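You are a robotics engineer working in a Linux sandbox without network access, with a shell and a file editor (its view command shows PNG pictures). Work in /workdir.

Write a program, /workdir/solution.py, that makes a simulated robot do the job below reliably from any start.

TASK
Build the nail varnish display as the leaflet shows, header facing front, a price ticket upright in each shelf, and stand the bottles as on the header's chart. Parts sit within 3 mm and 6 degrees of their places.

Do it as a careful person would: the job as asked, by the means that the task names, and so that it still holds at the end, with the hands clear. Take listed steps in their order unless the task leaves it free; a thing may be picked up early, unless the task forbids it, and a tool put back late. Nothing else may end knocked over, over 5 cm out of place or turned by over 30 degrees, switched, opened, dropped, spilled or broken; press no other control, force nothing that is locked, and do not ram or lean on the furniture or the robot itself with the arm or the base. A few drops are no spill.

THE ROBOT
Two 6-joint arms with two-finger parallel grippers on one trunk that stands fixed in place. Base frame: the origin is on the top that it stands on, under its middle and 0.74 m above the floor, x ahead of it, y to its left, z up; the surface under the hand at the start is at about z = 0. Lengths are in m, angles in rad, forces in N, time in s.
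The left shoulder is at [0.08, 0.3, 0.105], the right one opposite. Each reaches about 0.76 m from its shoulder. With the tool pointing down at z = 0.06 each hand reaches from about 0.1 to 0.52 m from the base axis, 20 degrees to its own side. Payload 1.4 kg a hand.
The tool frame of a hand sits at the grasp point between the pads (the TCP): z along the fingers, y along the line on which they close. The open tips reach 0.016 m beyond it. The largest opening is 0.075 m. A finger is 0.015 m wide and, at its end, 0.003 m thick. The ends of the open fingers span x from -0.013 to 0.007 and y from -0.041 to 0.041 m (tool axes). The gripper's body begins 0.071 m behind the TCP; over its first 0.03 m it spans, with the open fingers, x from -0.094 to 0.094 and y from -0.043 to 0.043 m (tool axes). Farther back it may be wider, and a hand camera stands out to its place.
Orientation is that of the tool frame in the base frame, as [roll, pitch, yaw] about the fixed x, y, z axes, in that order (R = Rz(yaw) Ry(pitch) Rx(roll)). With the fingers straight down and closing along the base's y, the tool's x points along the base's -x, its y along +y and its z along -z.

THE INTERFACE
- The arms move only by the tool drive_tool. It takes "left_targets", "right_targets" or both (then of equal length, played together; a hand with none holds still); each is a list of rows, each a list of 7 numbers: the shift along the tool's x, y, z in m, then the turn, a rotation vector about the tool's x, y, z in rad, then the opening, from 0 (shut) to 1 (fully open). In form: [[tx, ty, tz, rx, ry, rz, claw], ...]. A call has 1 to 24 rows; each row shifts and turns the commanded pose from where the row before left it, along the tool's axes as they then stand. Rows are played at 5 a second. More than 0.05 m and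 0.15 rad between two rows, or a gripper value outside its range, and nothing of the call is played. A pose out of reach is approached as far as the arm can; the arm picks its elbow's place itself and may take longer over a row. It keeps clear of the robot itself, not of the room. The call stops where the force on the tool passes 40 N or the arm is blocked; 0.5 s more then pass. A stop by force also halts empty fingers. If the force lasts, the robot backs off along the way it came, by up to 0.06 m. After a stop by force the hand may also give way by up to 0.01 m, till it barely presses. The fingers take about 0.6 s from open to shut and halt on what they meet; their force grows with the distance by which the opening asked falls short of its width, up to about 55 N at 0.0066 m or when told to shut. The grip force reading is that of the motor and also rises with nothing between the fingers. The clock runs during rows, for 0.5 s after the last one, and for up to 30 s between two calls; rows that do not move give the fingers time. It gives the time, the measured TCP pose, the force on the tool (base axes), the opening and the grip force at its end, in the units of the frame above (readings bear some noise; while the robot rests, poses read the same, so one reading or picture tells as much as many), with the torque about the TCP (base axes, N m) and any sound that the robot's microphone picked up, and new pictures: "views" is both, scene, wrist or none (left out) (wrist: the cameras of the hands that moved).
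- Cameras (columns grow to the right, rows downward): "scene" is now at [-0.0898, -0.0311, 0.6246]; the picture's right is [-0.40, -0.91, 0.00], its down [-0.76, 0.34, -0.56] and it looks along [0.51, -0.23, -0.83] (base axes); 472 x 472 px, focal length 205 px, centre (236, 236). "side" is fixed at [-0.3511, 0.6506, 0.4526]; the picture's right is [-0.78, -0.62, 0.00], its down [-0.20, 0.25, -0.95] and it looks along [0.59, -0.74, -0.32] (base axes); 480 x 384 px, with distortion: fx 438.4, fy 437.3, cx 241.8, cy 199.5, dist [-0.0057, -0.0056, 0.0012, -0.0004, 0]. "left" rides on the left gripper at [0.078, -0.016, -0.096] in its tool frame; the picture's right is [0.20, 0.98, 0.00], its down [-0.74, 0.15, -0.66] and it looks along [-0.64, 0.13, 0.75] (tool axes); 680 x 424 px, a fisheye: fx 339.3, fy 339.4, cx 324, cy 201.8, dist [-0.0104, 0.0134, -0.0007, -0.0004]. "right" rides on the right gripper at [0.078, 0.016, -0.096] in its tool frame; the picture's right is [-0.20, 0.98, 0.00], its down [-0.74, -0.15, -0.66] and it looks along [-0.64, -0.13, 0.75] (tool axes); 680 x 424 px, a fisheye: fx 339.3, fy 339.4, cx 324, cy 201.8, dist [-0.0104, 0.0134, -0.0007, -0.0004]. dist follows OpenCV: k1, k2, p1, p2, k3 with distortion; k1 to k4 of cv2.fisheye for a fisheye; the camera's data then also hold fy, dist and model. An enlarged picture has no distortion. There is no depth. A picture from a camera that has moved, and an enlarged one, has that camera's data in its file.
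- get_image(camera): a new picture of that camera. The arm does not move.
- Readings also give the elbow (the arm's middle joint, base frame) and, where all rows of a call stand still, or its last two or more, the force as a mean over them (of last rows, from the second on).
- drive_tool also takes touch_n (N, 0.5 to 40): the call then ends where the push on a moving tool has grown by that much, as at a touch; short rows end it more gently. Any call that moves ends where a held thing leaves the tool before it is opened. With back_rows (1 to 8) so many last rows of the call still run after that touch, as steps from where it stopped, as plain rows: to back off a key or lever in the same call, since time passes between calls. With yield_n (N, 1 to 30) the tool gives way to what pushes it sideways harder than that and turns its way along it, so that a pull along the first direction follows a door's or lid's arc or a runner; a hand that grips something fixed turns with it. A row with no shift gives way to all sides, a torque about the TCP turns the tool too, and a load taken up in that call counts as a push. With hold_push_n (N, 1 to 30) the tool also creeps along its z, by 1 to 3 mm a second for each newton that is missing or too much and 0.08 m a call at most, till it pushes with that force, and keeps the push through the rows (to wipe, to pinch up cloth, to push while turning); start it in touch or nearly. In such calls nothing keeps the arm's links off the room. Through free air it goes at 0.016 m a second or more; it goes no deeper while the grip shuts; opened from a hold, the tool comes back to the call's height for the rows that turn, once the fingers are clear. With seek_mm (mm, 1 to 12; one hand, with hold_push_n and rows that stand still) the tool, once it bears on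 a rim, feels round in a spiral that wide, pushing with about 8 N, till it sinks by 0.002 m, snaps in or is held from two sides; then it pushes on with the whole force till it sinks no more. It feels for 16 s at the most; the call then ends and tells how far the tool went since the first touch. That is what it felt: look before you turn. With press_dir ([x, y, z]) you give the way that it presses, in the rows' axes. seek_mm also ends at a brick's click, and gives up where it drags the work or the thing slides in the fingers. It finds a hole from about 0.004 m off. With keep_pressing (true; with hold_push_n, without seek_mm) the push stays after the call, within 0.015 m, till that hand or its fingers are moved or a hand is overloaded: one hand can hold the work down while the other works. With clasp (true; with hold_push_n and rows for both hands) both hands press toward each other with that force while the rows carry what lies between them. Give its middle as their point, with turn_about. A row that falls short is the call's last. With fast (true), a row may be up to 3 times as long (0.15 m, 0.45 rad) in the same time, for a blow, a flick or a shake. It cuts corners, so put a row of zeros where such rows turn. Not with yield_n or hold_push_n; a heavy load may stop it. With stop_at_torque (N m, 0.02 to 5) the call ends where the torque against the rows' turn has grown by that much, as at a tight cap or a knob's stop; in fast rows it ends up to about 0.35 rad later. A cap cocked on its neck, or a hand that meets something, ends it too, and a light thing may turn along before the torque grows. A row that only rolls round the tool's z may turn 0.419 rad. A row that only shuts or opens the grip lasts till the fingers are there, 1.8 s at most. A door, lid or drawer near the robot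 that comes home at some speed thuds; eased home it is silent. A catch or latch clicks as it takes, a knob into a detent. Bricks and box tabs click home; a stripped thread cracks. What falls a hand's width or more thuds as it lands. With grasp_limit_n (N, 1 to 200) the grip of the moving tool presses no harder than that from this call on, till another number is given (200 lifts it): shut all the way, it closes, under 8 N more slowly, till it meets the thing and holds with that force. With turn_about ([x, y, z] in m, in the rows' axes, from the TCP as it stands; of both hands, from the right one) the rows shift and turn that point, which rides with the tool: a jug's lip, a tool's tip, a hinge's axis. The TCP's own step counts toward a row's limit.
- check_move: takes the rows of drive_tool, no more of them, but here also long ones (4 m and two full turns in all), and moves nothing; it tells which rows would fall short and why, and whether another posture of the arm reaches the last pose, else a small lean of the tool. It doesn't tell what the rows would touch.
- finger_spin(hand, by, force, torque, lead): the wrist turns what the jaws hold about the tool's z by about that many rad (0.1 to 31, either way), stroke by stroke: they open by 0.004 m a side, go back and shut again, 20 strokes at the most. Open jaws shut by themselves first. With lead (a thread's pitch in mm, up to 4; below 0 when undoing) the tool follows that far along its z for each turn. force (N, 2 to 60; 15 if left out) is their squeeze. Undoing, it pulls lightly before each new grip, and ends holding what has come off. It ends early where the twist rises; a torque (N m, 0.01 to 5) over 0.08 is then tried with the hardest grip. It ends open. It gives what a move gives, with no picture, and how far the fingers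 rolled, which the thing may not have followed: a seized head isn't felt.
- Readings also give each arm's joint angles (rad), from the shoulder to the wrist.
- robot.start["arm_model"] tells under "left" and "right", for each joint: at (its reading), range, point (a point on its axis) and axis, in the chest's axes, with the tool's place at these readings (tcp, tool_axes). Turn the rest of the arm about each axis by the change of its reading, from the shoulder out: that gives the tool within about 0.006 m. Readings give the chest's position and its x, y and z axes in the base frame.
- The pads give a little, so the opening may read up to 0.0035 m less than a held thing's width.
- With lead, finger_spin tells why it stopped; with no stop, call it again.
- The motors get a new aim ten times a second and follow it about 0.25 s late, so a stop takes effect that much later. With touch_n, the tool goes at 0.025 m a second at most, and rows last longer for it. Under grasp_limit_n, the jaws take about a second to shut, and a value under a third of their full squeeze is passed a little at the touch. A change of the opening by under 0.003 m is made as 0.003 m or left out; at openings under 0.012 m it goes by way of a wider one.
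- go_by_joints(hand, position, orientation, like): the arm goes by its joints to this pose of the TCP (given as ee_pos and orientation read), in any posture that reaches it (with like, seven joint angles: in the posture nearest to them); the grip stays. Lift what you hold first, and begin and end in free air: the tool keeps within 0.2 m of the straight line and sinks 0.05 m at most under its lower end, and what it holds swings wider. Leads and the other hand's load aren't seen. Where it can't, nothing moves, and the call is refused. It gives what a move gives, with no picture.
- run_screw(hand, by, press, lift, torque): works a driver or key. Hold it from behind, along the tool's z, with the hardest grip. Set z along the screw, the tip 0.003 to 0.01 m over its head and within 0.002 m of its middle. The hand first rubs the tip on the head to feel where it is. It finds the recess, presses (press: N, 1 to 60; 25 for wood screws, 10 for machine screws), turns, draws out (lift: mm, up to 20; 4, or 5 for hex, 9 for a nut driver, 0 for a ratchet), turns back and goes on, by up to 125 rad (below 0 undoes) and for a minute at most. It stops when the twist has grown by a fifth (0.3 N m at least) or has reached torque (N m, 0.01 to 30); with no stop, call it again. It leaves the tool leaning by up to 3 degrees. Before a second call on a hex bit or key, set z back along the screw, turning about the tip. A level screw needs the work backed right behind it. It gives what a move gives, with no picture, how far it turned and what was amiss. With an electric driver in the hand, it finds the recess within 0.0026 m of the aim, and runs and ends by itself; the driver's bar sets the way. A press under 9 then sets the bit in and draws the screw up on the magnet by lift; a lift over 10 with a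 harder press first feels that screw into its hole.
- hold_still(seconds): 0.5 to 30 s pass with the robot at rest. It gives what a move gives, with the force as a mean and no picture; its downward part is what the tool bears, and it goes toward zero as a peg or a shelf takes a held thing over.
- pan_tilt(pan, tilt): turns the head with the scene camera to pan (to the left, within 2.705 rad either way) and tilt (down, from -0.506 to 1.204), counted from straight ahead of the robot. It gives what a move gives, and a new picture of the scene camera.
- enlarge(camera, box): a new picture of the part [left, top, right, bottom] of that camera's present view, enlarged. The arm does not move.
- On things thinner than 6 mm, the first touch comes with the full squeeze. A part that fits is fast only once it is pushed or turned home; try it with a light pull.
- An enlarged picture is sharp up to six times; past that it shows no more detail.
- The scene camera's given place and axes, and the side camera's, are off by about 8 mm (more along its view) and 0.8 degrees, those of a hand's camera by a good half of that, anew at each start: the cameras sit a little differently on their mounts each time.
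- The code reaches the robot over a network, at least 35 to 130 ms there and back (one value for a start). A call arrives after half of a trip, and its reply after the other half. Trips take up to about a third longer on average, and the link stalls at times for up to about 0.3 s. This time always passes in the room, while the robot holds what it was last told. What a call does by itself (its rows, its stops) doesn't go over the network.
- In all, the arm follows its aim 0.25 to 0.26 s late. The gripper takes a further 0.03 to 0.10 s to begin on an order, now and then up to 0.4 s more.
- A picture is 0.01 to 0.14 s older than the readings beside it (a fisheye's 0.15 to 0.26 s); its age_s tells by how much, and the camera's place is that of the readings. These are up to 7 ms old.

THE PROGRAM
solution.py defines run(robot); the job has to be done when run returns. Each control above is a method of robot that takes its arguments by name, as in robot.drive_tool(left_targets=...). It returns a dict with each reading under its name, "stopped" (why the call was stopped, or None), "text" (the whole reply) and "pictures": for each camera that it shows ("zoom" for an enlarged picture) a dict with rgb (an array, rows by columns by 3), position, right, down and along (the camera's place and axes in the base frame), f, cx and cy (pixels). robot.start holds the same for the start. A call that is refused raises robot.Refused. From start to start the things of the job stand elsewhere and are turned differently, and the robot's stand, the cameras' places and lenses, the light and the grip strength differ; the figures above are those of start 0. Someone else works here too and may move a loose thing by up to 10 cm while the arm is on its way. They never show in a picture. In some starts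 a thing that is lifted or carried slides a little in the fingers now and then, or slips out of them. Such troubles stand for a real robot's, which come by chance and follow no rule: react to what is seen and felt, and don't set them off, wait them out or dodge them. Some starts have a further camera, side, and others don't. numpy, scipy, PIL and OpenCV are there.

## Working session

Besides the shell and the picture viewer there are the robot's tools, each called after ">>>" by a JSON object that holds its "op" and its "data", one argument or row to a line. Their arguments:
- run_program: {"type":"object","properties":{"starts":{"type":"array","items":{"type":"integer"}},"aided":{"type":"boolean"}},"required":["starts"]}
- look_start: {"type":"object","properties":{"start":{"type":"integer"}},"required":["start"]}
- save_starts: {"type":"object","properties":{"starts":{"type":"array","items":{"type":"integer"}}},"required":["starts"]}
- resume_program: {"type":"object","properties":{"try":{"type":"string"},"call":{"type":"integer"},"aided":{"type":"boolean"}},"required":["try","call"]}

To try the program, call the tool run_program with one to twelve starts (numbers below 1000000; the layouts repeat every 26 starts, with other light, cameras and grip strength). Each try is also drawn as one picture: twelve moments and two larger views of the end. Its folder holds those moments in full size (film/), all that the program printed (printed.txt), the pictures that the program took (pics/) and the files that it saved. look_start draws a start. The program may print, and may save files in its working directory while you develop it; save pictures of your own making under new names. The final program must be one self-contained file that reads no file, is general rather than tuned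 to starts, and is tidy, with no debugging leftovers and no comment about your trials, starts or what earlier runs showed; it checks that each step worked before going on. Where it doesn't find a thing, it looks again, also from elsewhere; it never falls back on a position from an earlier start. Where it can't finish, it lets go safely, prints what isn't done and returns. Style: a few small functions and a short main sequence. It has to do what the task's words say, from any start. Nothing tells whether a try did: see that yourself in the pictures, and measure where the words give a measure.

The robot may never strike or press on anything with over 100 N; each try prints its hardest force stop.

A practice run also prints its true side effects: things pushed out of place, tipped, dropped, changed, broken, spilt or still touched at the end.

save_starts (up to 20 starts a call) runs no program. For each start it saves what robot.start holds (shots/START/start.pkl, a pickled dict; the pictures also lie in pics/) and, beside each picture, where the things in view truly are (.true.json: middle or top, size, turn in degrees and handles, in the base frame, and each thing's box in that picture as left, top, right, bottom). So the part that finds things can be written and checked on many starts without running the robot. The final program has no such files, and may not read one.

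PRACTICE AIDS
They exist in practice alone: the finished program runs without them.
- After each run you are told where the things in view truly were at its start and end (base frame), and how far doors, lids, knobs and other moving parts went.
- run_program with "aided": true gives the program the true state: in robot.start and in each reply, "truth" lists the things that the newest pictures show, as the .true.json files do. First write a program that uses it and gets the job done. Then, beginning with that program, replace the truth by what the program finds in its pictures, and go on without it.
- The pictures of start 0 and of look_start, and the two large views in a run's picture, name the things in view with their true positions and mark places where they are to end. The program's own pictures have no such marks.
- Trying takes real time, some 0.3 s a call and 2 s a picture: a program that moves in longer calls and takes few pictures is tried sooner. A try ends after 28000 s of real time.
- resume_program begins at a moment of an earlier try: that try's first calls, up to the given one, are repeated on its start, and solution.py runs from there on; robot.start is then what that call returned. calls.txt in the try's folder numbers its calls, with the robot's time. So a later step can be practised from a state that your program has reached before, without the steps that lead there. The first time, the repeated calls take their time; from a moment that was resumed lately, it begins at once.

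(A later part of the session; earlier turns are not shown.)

>>> {"op": "run_program", "data": {
  "starts": [578,509,510,511,513,514,515,516]
}}

```text
start 578: the program ran to its end; ended at 2194 s after 1438 calls; force stops 0; side effects: none; picture: runs/058_start578/film.png
truly, at the start (base frame, m): black display base middle [0.353, -0.012, 0.013], turned 82.0 degrees; purple stepped side middle [0.425, -0.193, 0.062], turned -94.0 degrees; purple stepped side middle [0.421, -0.249, 0.062], turned -94.0 degrees; white shelf bar middle [0.164, 0.066, 0.008], turned 115.0 degrees; white shelf bar middle [0.34, 0.235, 0.008], turned -108.0 degrees; white shelf bar middle [0.629, 0.099, 0.008], turned 104.0 degrees; pink header card middle [0.476, 0.197, 0.074], turned -111.0 degrees; yellow price ticket middle [0.37, -0.336, 0.023], turned -108.0 degrees; yellow price ticket middle [0.417, -0.352, 0.023], turned -108.0 degrees; yellow price ticket middle [0.465, -0.368, 0.023], turned -108.0 degrees; red nail varnish middle [0.292, -0.266, 0.033], turned 167.0 degrees; pink nail varnish middle [0.181, -0.274, 0.033], turned -73.0 degrees; orange nail varnish middle [0.23, -0.368, 0.033], turned -64.0 degrees; yellow nail varnish middle [0.201, -0.106, 0.033], turned -107.0 degrees; green nail varnish middle [0.129, -0.065, 0.033], turned -113.0 degrees; teal nail varnish middle [0.302, -0.331, 0.033], turned -102.0 degrees
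truly, at the end (base frame, m): black display base middle [0.219, 0.044, 0.013], turned 62.0 degrees; purple stepped side middle [0.251, 0.106, 0.063], turned 62.0 degrees; purple stepped side middle [0.186, -0.018, 0.063], turned 62.0 degrees; white shelf bar middle [0.269, 0.018, 0.039], turned 62.0 degrees; white shelf bar middle [0.227, 0.039, 0.067], turned 62.0 degrees; white shelf bar middle [0.186, 0.061, 0.095], turned 62.0 degrees; pink header card middle [0.157, 0.076, 0.159], turned 62.0 degrees; yellow price ticket middle [0.2, 0.053, 0.109], turned -118.0 degrees; yellow price ticket middle [0.241, 0.032, 0.08], turned -118.0 degrees; yellow price ticket middle [0.282, 0.01, 0.052], turned 62.0 degrees; red nail varnish middle [0.245, -0.014, 0.069], turned -31.0 degrees; pink nail varnish middle [0.264, 0.02, 0.069], turned -84.0 degrees; orange nail varnish middle [0.283, 0.056, 0.069], turned 94.0 degrees; yellow nail varnish middle [0.204, 0.007, 0.097], turned -160.0 degrees; green nail varnish middle [0.222, 0.041, 0.097], turned -154.0 degrees; teal nail varnish middle [0.242, 0.077, 0.097], turned -58.0 degrees

start 509: the program ran to its end; ended at 1941 s after 1205 calls; force stops 0; side effects: none; picture: runs/058_start509/film.png
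truly, at the start (base frame, m): black display base middle [0.342, -0.104, 0.013], turned -81.0 degrees; purple stepped side middle [0.423, -0.283, 0.062], turned -95.0 degrees; purple stepped side middle [0.418, -0.339, 0.062], turned -95.0 degrees; white shelf bar middle [0.15, 0.14, 0.008], turned -130.0 degrees; white shelf bar middle [0.159, -0.138, 0.008], turned 63.0 degrees; white shelf bar middle [0.617, 0.089, 0.008], turned 106.0 degrees; pink header card middle [0.496, 0.129, 0.074], turned -76.0 degrees; yellow price ticket middle [0.354, -0.407, 0.023], turned -107.0 degrees; yellow price ticket middle [0.402, -0.422, 0.023], turned -107.0 degrees; yellow price ticket middle [0.449, -0.436, 0.023], turned -107.0 degrees; red nail varnish middle [0.19, -0.312, 0.033], turned -115.0 degrees; pink nail varnish middle [0.213, -0.361, 0.033], turned -76.0 degrees; orange nail varnish middle [0.159, -0.419, 0.033], turned -108.0 degrees; yellow nail varnish middle [0.296, -0.244, 0.033], turned -78.0 degrees; green nail varnish middle [0.247, -0.27, 0.033], turned -94.0 degrees; teal nail varnish middle [0.292, -0.38, 0.033], turned -94.0 degrees
truly, at the end (base frame, m): black display base middle [0.342, -0.104, 0.013], turned -81.0 degrees; purple stepped side middle [0.332, -0.035, 0.063], turned -81.0 degrees; purple stepped side middle [0.353, -0.173, 0.063], turned -81.0 degrees; white shelf bar middle [0.287, -0.113, 0.039], turned -81.0 degrees; white shelf bar middle [0.333, -0.105, 0.067], turned -82.0 degrees; white shelf bar middle [0.378, -0.098, 0.095], turned -81.0 degrees; pink header card middle [0.413, -0.093, 0.159], turned -81.0 degrees; yellow price ticket middle [0.272, -0.114, 0.053], turned -81.0 degrees; yellow price ticket middle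 [0.318, -0.106, 0.081], turned 98.0 degrees; yellow price ticket middle [0.363, -0.099, 0.109], turned 99.0 degrees; red nail varnish middle [0.288, -0.071, 0.069], turned -58.0 degrees; pink nail varnish middle [0.294, -0.111, 0.069], turned -3.0 degrees; orange nail varnish middle [0.3, -0.152, 0.069], turned 5.0 degrees; yellow nail varnish middle [0.333, -0.064, 0.097], turned -24.0 degrees; green nail varnish middle [0.339, -0.105, 0.097], turned -138.0 degrees; teal nail varnish middle [0.345, -0.143, 0.097], turned -55.0 degrees

start 510: the program ran to its end; ended at 1495 s after 1053 calls; force stops 0; side effects: none; picture: runs/058_start510/film.png
truly, at the start (base frame, m): black display base middle [0.363, -0.202, 0.013], turned -90.0 degrees; purple stepped side middle [0.423, -0.348, 0.062], turned -87.0 degrees; purple stepped side middle [0.426, -0.404, 0.062], turned -87.0 degrees; white shelf bar middle [0.141, -0.107, 0.008], turned 20.0 degrees; white shelf bar middle [0.33, 0.045, 0.008], turned -83.0 degrees; white shelf bar middle [0.591, -0.16, 0.008], turned 135.0 degrees; pink header card middle [0.436, 0.001, 0.074], turned -64.0 degrees; yellow price ticket middle [0.371, -0.486, 0.023], turned -99.0 degrees; yellow price ticket middle [0.421, -0.494, 0.023], turned -99.0 degrees; yellow price ticket middle [0.47, -0.502, 0.023], turned -99.0 degrees; red nail varnish middle [0.287, -0.464, 0.033], turned -95.0 degrees; pink nail varnish middle [0.176, -0.406, 0.033], turned -95.0 degrees; orange nail varnish middle [0.356, -0.614, 0.033], turned -72.0 degrees; yellow nail varnish middle [0.202, -0.264, 0.033], turned 65.0 degrees; green nail varnish middle [0.159, -0.339, 0.033], turned -81.0 degrees; teal nail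 varnish middle [0.222, -0.475, 0.033], turned -89.0 degrees
truly, at the end (base frame, m): black display base middle [0.363, -0.202, 0.013], turned -90.0 degrees; purple stepped side middle [0.364, -0.133, 0.063], turned -90.0 degrees; purple stepped side middle [0.364, -0.273, 0.063], turned -90.0 degrees; white shelf bar middle [0.355, -0.202, 0.067], turned -90.0 degrees; white shelf bar middle [0.309, -0.203, 0.039], turned -90.0 degrees; white shelf bar middle [0.401, -0.202, 0.095], turned -90.0 degrees; pink header card middle [0.433, -0.203, 0.159], turned -90.0 degrees; yellow price ticket middle [0.339, -0.201, 0.081], turned -90.0 degrees; yellow price ticket middle [0.293, -0.204, 0.053], turned 90.0 degrees; yellow price ticket middle [0.386, -0.202, 0.109], turned -90.0 degrees; red nail varnish middle [0.315, -0.164, 0.069], turned -104.0 degrees; pink nail varnish middle [0.315, -0.204, 0.069], turned -10.0 degrees; orange nail varnish middle [0.315, -0.243, 0.069], turned -3.0 degrees; yellow nail varnish middle [0.361, -0.162, 0.097], turned 91.0 degrees; green nail varnish middle [0.361, -0.202, 0.097], turned -119.0 degrees; teal nail varnish middle [0.361, -0.243, 0.097], turned -93.0 degrees

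start 511: the program ran to its end; ended at 1748 s after 1141 calls; force stops 0; side effects: none; picture: runs/058_start511/film.png
truly, at the start (base frame, m): black display base middle [0.215, 0.123, 0.013], turned 6.0 degrees; purple stepped side middle [0.432, -0.02, 0.062], turned -107.0 degrees; purple stepped side middle [0.416, -0.073, 0.062], turned -107.0 degrees; white shelf bar middle [0.195, 0.341, 0.008], turned -108.0 degrees; white shelf bar middle [0.599, 0.287, 0.008], turned -76.0 degrees; white shelf bar middle [0.364, 0.369, 0.008], turned 94.0 degrees; pink header card middle [0.443, 0.192, 0.074], turned -112.0 degrees; yellow price ticket middle [0.355, -0.274, 0.023], turned -64.0 degrees; yellow price ticket middle [0.4, -0.252, 0.023], turned -64.0 degrees; yellow price ticket middle [0.445, -0.23, 0.023], turned -64.0 degrees; red nail varnish middle [0.347, -0.165, 0.033], turned -81.0 degrees; pink nail varnish middle [0.247, -0.159, 0.033], turned -80.0 degrees; orange nail varnish middle [0.167, -0.186, 0.033], turned -59.0 degrees; yellow nail varnish middle [0.311, -0.003, 0.033], turned -99.0 degrees; green nail varnish middle [0.169, -0.015, 0.033], turned 47.0 degrees; teal nail varnish middle [0.296, -0.183, 0.033], turned -115.0 degrees
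truly, at the end (base frame, m): black display base middle [0.215, 0.123, 0.013], turned 6.0 degrees; purple stepped side middle [0.285, 0.131, 0.063], turned 6.0 degrees; purple stepped side middle [0.145, 0.116, 0.063], turned 6.0 degrees; white shelf bar middle [0.216, 0.114, 0.067], turned 6.0 degrees; white shelf bar middle [0.211, 0.16, 0.095], turned 6.0 degrees; white shelf bar middle [0.221, 0.068, 0.039], turned 6.0 degrees; pink header card middle [0.207, 0.193, 0.159], turned 6.0 degrees; yellow price ticket middle [0.223, 0.054, 0.053], turned 6.0 degrees; yellow price ticket middle [0.213, 0.144, 0.108], turned 6.0 degrees; yellow price ticket middle [0.219, 0.099, 0.081], turned 6.0 degrees; red nail varnish middle [0.181, 0.071, 0.069], turned -53.0 degrees; pink nail varnish middle [0.219, 0.075, 0.069], turned -62.0 degrees; orange nail varnish middle [0.26, 0.08, 0.069], turned -60.0 degrees; yellow nail varnish middle [0.176, 0.116, 0.097], turned -60.0 degrees; green nail varnish middle [0.216, 0.121, 0.097], turned 75.0 degrees; teal nail varnish middle [0.255, 0.125, 0.097], turned -81.0 degrees

start 513: the program ran to its end; ended at 514 s after 316 calls; force stops 0; side effects: none; picture: runs/058_start513/film.png
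truly, at the start (base frame, m): black display base middle [0.298, 0.041, 0.013], turned -89.0 degrees; purple stepped side middle [0.415, -0.108, 0.062], turned -97.0 degrees; purple stepped side middle [0.408, -0.164, 0.062], turned -97.0 degrees; white shelf bar middle [0.241, 0.273, 0.008], turned -78.0 degrees; white shelf bar middle [0.353, 0.37, 0.008], turned 113.0 degrees; white shelf bar middle [0.565, 0.067, 0.008], turned -175.0 degrees; pink header card middle [0.536, 0.228, 0.074], turned -67.0 degrees; yellow price ticket middle [0.375, -0.302, 0.023], turned -81.0 degrees; yellow price ticket middle [0.425, -0.294, 0.023], turned -81.0 degrees; yellow price ticket middle [0.474, -0.287, 0.023], turned -81.0 degrees; red nail varnish middle [0.173, -0.178, 0.033], turned -64.0 degrees; pink nail varnish middle [0.292, -0.228, 0.033], turned -80.0 degrees; orange nail varnish middle [0.164, -0.251, 0.033], turned -85.0 degrees; yellow nail varnish middle [0.285, -0.102, 0.033], turned -81.0 degrees; green nail varnish middle [0.168, -0.06, 0.033], turned -128.0 degrees; teal nail varnish middle [0.292, -0.283, 0.033], turned 45.0 degrees
truly, at the end (base frame, m): black display base middle [0.298, 0.041, 0.013], turned -89.0 degrees; purple stepped side middle [0.296, 0.111, 0.063], turned -89.0 degrees; purple stepped side middle [0.299, -0.029, 0.063], turned -89.0 degrees; white shelf bar middle [0.243, 0.039, 0.039], turned -89.0 degrees; white shelf bar middle [0.288, 0.041, 0.067], turned -89.0 degrees; white shelf bar middle [0.565, 0.067, 0.008], turned -175.0 degrees; pink header card middle [0.536, 0.228, 0.074], turned -67.0 degrees; yellow price ticket middle [0.375, -0.302, 0.023], turned -81.0 degrees; yellow price ticket middle [0.425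, -0.294, 0.023], turned -81.0 degrees; yellow price ticket middle [0.474, -0.287, 0.023], turned -81.0 degrees; red nail varnish middle [0.173, -0.178, 0.033], turned -64.0 degrees; pink nail varnish middle [0.292, -0.228, 0.033], turned -80.0 degrees; orange nail varnish middle [0.164, -0.251, 0.033], turned -85.0 degrees; yellow nail varnish middle [0.285, -0.102, 0.033], turned -81.0 degrees; green nail varnish middle [0.168, -0.06, 0.033], turned -128.0 degrees; teal nail varnish middle [0.292, -0.283, 0.033], turned 45.0 degrees
Stopped: no way to move the shelf
Not done: shelf 3, header 1, ticket 1, ticket 2, ticket 3, bottle 1, bottle 2, bottle 3, bottle 4, bottle 5, bottle 6, bottle 7, bottle 8, bottle 9

start 514: the program ran to its end; ended at 1762 s after 1109 calls; force stops 0; side effects: none; picture: runs/058_start514/film.png
truly, at the start (base frame, m): black display base middle [0.415, -0.204, 0.013], turned -7.0 degrees; purple stepped side middle [0.445, -0.391, 0.062], turned -89.0 degrees; purple stepped side middle [0.446, -0.447, 0.062], turned -89.0 degrees; white shelf bar middle [0.12, -0.08, 0.008], turned 111.0 degrees; white shelf bar middle [0.396, 0.046, 0.008], turned -91.0 degrees; white shelf bar middle [0.243, 0.023, 0.008], turned 86.0 degrees; pink header card middle [0.524, 0.028, 0.074], turned -115.0 degrees; yellow price ticket middle [0.377, -0.555, 0.023], turned -91.0 degrees; yellow price ticket middle [0.427, -0.556, 0.023], turned -91.0 degrees; yellow price ticket middle [0.477, -0.557, 0.023], turned -91.0 degrees; red nail varnish middle [0.313, -0.469, 0.033], turned -107.0 degrees; pink nail varnish middle [0.171, -0.359, 0.033], turned -54.0 degrees; orange nail varnish middle [0.33, -0.613, 0.033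], turned -113.0 degrees; yellow nail varnish middle [0.277, -0.228, 0.033], turned 164.0 degrees; green nail varnish middle [0.262, -0.284, 0.033], turned -75.0 degrees; teal nail varnish middle [0.33, -0.521, 0.033], turned -96.0 degrees
truly, at the end (base frame, m): black display base middle [0.404, -0.187, 0.013], turned -134.0 degrees; purple stepped side middle [0.453, -0.137, 0.063], turned -134.0 degrees; purple stepped side middle [0.356, -0.238, 0.063], turned -134.0 degrees; white shelf bar middle [0.397, -0.181, 0.067], turned -133.0 degrees; white shelf bar middle [0.364, -0.149, 0.039], turned -133.0 degrees; white shelf bar middle [0.431, -0.212, 0.095], turned -134.0 degrees; pink header card middle [0.455, -0.235, 0.159], turned -134.0 degrees; yellow price ticket middle [0.386, -0.171, 0.081], turned 47.0 degrees; yellow price ticket middle [0.353, -0.138, 0.053], turned 47.0 degrees; yellow price ticket middle [0.421, -0.201, 0.109], turned 46.0 degrees; red nail varnish middle [0.396, -0.125, 0.069], turned -43.0 degrees; pink nail varnish middle [0.367, -0.153, 0.069], turned 149.0 degrees; orange nail varnish middle [0.341, -0.183, 0.069], turned -57.0 degrees; yellow nail varnish middle [0.429, -0.157, 0.097], turned 165.0 degrees; green nail varnish middle [0.401, -0.186, 0.097], turned -67.0 degrees; teal nail varnish middle [0.374, -0.215, 0.097], turned -45.0 degrees

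start 515: the program ran to its end; ended at 1716 s after 1125 calls; force stops 0; side effects: none; picture: runs/058_start515/film.png
truly, at the start (base frame, m): black display base middle [0.411, -0.209, 0.013], turned 72.0 degrees; purple stepped side middle [0.429, -0.371, 0.062], turned -86.0 degrees; purple stepped side middle [0.433, -0.427, 0.062], turned -86.0 degrees; white shelf bar middle [0.225, -0.025, 0.008], turned -87.0 degrees; white shelf bar middle [0.35, 0.091, 0.008], turned -134.0 degrees; white shelf bar middle [0.104, -0.134, 0.008], turned -59.0 degrees; pink header card middle [0.545, 0.011, 0.074], turned -87.0 degrees; yellow price ticket middle [0.38, -0.558, 0.023], turned -72.0 degrees; yellow price ticket middle [0.428, -0.543, 0.023], turned -72.0 degrees; yellow price ticket middle [0.476, -0.528, 0.023], turned -72.0 degrees; red nail varnish middle [0.295, -0.473, 0.033], turned -57.0 degrees; pink nail varnish middle [0.187, -0.373, 0.033], turned -75.0 degrees; orange nail varnish middle [0.224, -0.595, 0.033], turned -75.0 degrees; yellow nail varnish middle [0.251, -0.234, 0.033], turned -58.0 degrees; green nail varnish middle [0.242, -0.361, 0.033], turned 134.0 degrees; teal nail varnish middle [0.181, -0.52, 0.033], turned -92.0 degrees
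truly, at the end (base frame, m): black display base middle [0.4, -0.069, 0.013], turned 21.0 degrees; purple stepped side middle [0.335, -0.093, 0.063], turned 21.0 degrees; purple stepped side middle [0.466, -0.044, 0.063], turned 21.0 degrees; white shelf bar middle [0.403, -0.078, 0.067], turned 20.0 degrees; white shelf bar middle [0.387, -0.035, 0.095], turned 21.0 degrees; white shelf bar middle [0.421, -0.121, 0.039], turned 21.0 degrees; pink header card middle [0.375, -0.004, 0.159], turned 21.0 degrees; yellow price ticket middle [0.392, -0.05, 0.109], turned 21.0 degrees; yellow price ticket middle [0.409, -0.092, 0.081], turned 20.0 degrees; yellow price ticket middle [0.427, -0.136, 0.053], turned 21.0 degrees; red nail varnish middle [0.382, -0.129, 0.069], turned 29.0 degrees; pink nail varnish middle [0.419, -0.115, 0.069], turned 133.0 degrees; orange nail varnish middle [0.457, -0.1, 0.069], turned 67.0 degrees; yellow nail varnish middle [0.364, -0.086, 0.097], turned 37.0 degrees; green nail varnish middle [0.402, -0.072, 0.097], turned -161.0 degrees; teal nail varnish middle [0.439, -0.059, 0.097], turned -26.0 degrees

start 516: the program ran to its end; ended at 2436 s after 1278 calls; force stops 0; side effects: none; picture: runs/058_start516/film.png
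truly, at the start (base frame, m): black display base middle [0.393, -0.317, 0.013], turned -176.0 degrees; purple stepped side middle [0.434, -0.456, 0.062], turned -95.0 degrees; purple stepped side middle [0.429, -0.512, 0.062], turned -95.0 degrees; white shelf bar middle [0.113, -0.101, 0.008], turned -67.0 degrees; white shelf bar middle [0.373, -0.087, 0.008], turned -87.0 degrees; white shelf bar middle [0.58, -0.079, 0.008], turned 88.0 degrees; pink header card middle [0.512, -0.064, 0.074], turned -86.0 degrees; yellow price ticket middle [0.383, -0.636, 0.023], turned -126.0 degrees; yellow price ticket middle [0.423, -0.665, 0.023], turned -126.0 degrees; yellow price ticket middle [0.464, -0.694, 0.023], turned -126.0 degrees; red nail varnish middle [0.183, -0.57, 0.033], turned 27.0 degrees; pink nail varnish middle [0.107, -0.51, 0.033], turned -105.0 degrees; orange nail varnish middle [0.109, -0.636, 0.033], turned -54.0 degrees; yellow nail varnish middle [0.192, -0.419, 0.033], turned -112.0 degrees; green nail varnish middle [0.273, -0.443, 0.033], turned -110.0 degrees; teal nail varnish middle [0.306, -0.57, 0.033], turned 154.0 degrees
truly, at the end (base frame, m): black display base middle [0.393, -0.317, 0.013], turned -176.0 degrees; purple stepped side middle [0.463, -0.312, 0.063], turned -176.0 degrees; purple stepped side middle [0.323, -0.321, 0.063], turned -176.0 degrees; white shelf bar middle [0.392, -0.307, 0.067], turned -176.0 degrees; white shelf bar middle [0.389, -0.26, 0.039], turned -176.0 degrees; white shelf bar middle [0.396, -0.353, 0.095], turned -176.0 degrees; pink header card middle [0.397, -0.386, 0.159], turned -176.0 degrees; yellow price ticket middle [0.396, -0.337, 0.109], turned 4.0 degrees; yellow price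 ticket middle [0.39, -0.292, 0.081], turned -177.0 degrees; yellow price ticket middle [0.456, -0.686, 0.017], turned -150.0 degrees; red nail varnish middle [0.183, -0.57, 0.033], turned 27.0 degrees; pink nail varnish middle [0.107, -0.51, 0.033], turned -105.0 degrees; orange nail varnish middle [0.109, -0.636, 0.033], turned -54.0 degrees; yellow nail varnish middle [0.192, -0.419, 0.033], turned -112.0 degrees; green nail varnish middle [0.273, -0.443, 0.033], turned -110.0 degrees; teal nail varnish middle [0.306, -0.57, 0.033], turned 154.0 degrees
Stopped: not found: ticket
Not done: ticket 3, bottle 1, bottle 2, bottle 3, bottle 4, bottle 5, bottle 6, bottle 7, bottle 8, bottle 9
```

```bash
cd /workdir && ls && ls runs/058_start513 runs/058_start516 && cat runs/058_start513/printed.txt runs/058_start516/printed.txt
```

```text
__pycache__
ana1.py
ana2.py
ana3.py
ana4.py
bench.py
bench2.py
bench3.py
build.py
cols.pkl
core.py
core_before.py
core_old.py
d1.txt
d2.txt
dbg.py
dev.py
dry.py
e1.py
e2.py
e3.py
e4.py
e5.py
e6.py
e7.py
ed.py
endv.py
exp1.py
exp2.py
exp3.py
exp4.py
exp5.py
feas.py
feas2.py
final_v1.py
final_v2.py
final_v3.py
fit1.py
fit2.py
fit3.py
joints.txt
lay.py
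lib.py
m2.py
mkreal.py
mont.py
mos.py
o1.txt
o2.txt
off.py
off2.py
pics
plot.py
pv.py
real
rect.py
rep.py
resume.txt
runs
shots
solution.py
src
src_049
src_v2
start0
sumr.py
surveys
sweepres.pkl
t1.py
t10.py
t11.py
t12.py
t13.py
t14.py
t15.py
t16.py
t17.py
t18.py
t19.py
t2.py
t20.py
t21.py
t22.py
t23.py
t24.py
t25.py
t26.py
t27.py
t28.py
t3.py
t30.py
t31.py
t32.py
t33.py
t34.py
t35.py
t36.py
t37.py
t38.py
t39.py
t4.py
t40.py
t41.py
t42.py
t43.py
t44.py
t45.py
t46.py
t47.py
t48.py
t49.py
t5.py
t50.py
t51.py
t52.py
t53.py
t54.py
t55.py
t56.py
t57.py
t58.py
t59.py
t6.py
t60.py
t61.py
t62.py
t63.py
t64.py
t65.py
t66.py
t67.py
t68.py
t7.py
t70.py
t71.py
t72.py
t73.py
t74.py
t75.py
t76.py
t77.py
t78.py
t79.py
t8.py
t80.py
t81.py
t82.py
t83.py
t84.py
t85.py
t86.py
t87.py
t88.py
t9.py
tidy1.py
tints.pkl
trk.py
runs/058_start513:
calls.txt
film
film.png
pics
printed.txt
solution.py

runs/058_start516:
calls.txt
film
film.png
pics
printed.txt
solution.py
Stopped: no way to move the shelf
Not done: shelf 3, header 1, ticket 1, ticket 2, ticket 3, bottle 1, bottle 2, bottle 3, bottle 4, bottle 5, bottle 6, bottle 7, bottle 8, bottle 9
Stopped: not found: ticket
Not done: ticket 3, bottle 1, bottle 2, bottle 3, bottle 4, bottle 5, bottle 6, bottle 7, bottle 8, bottle 9
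```

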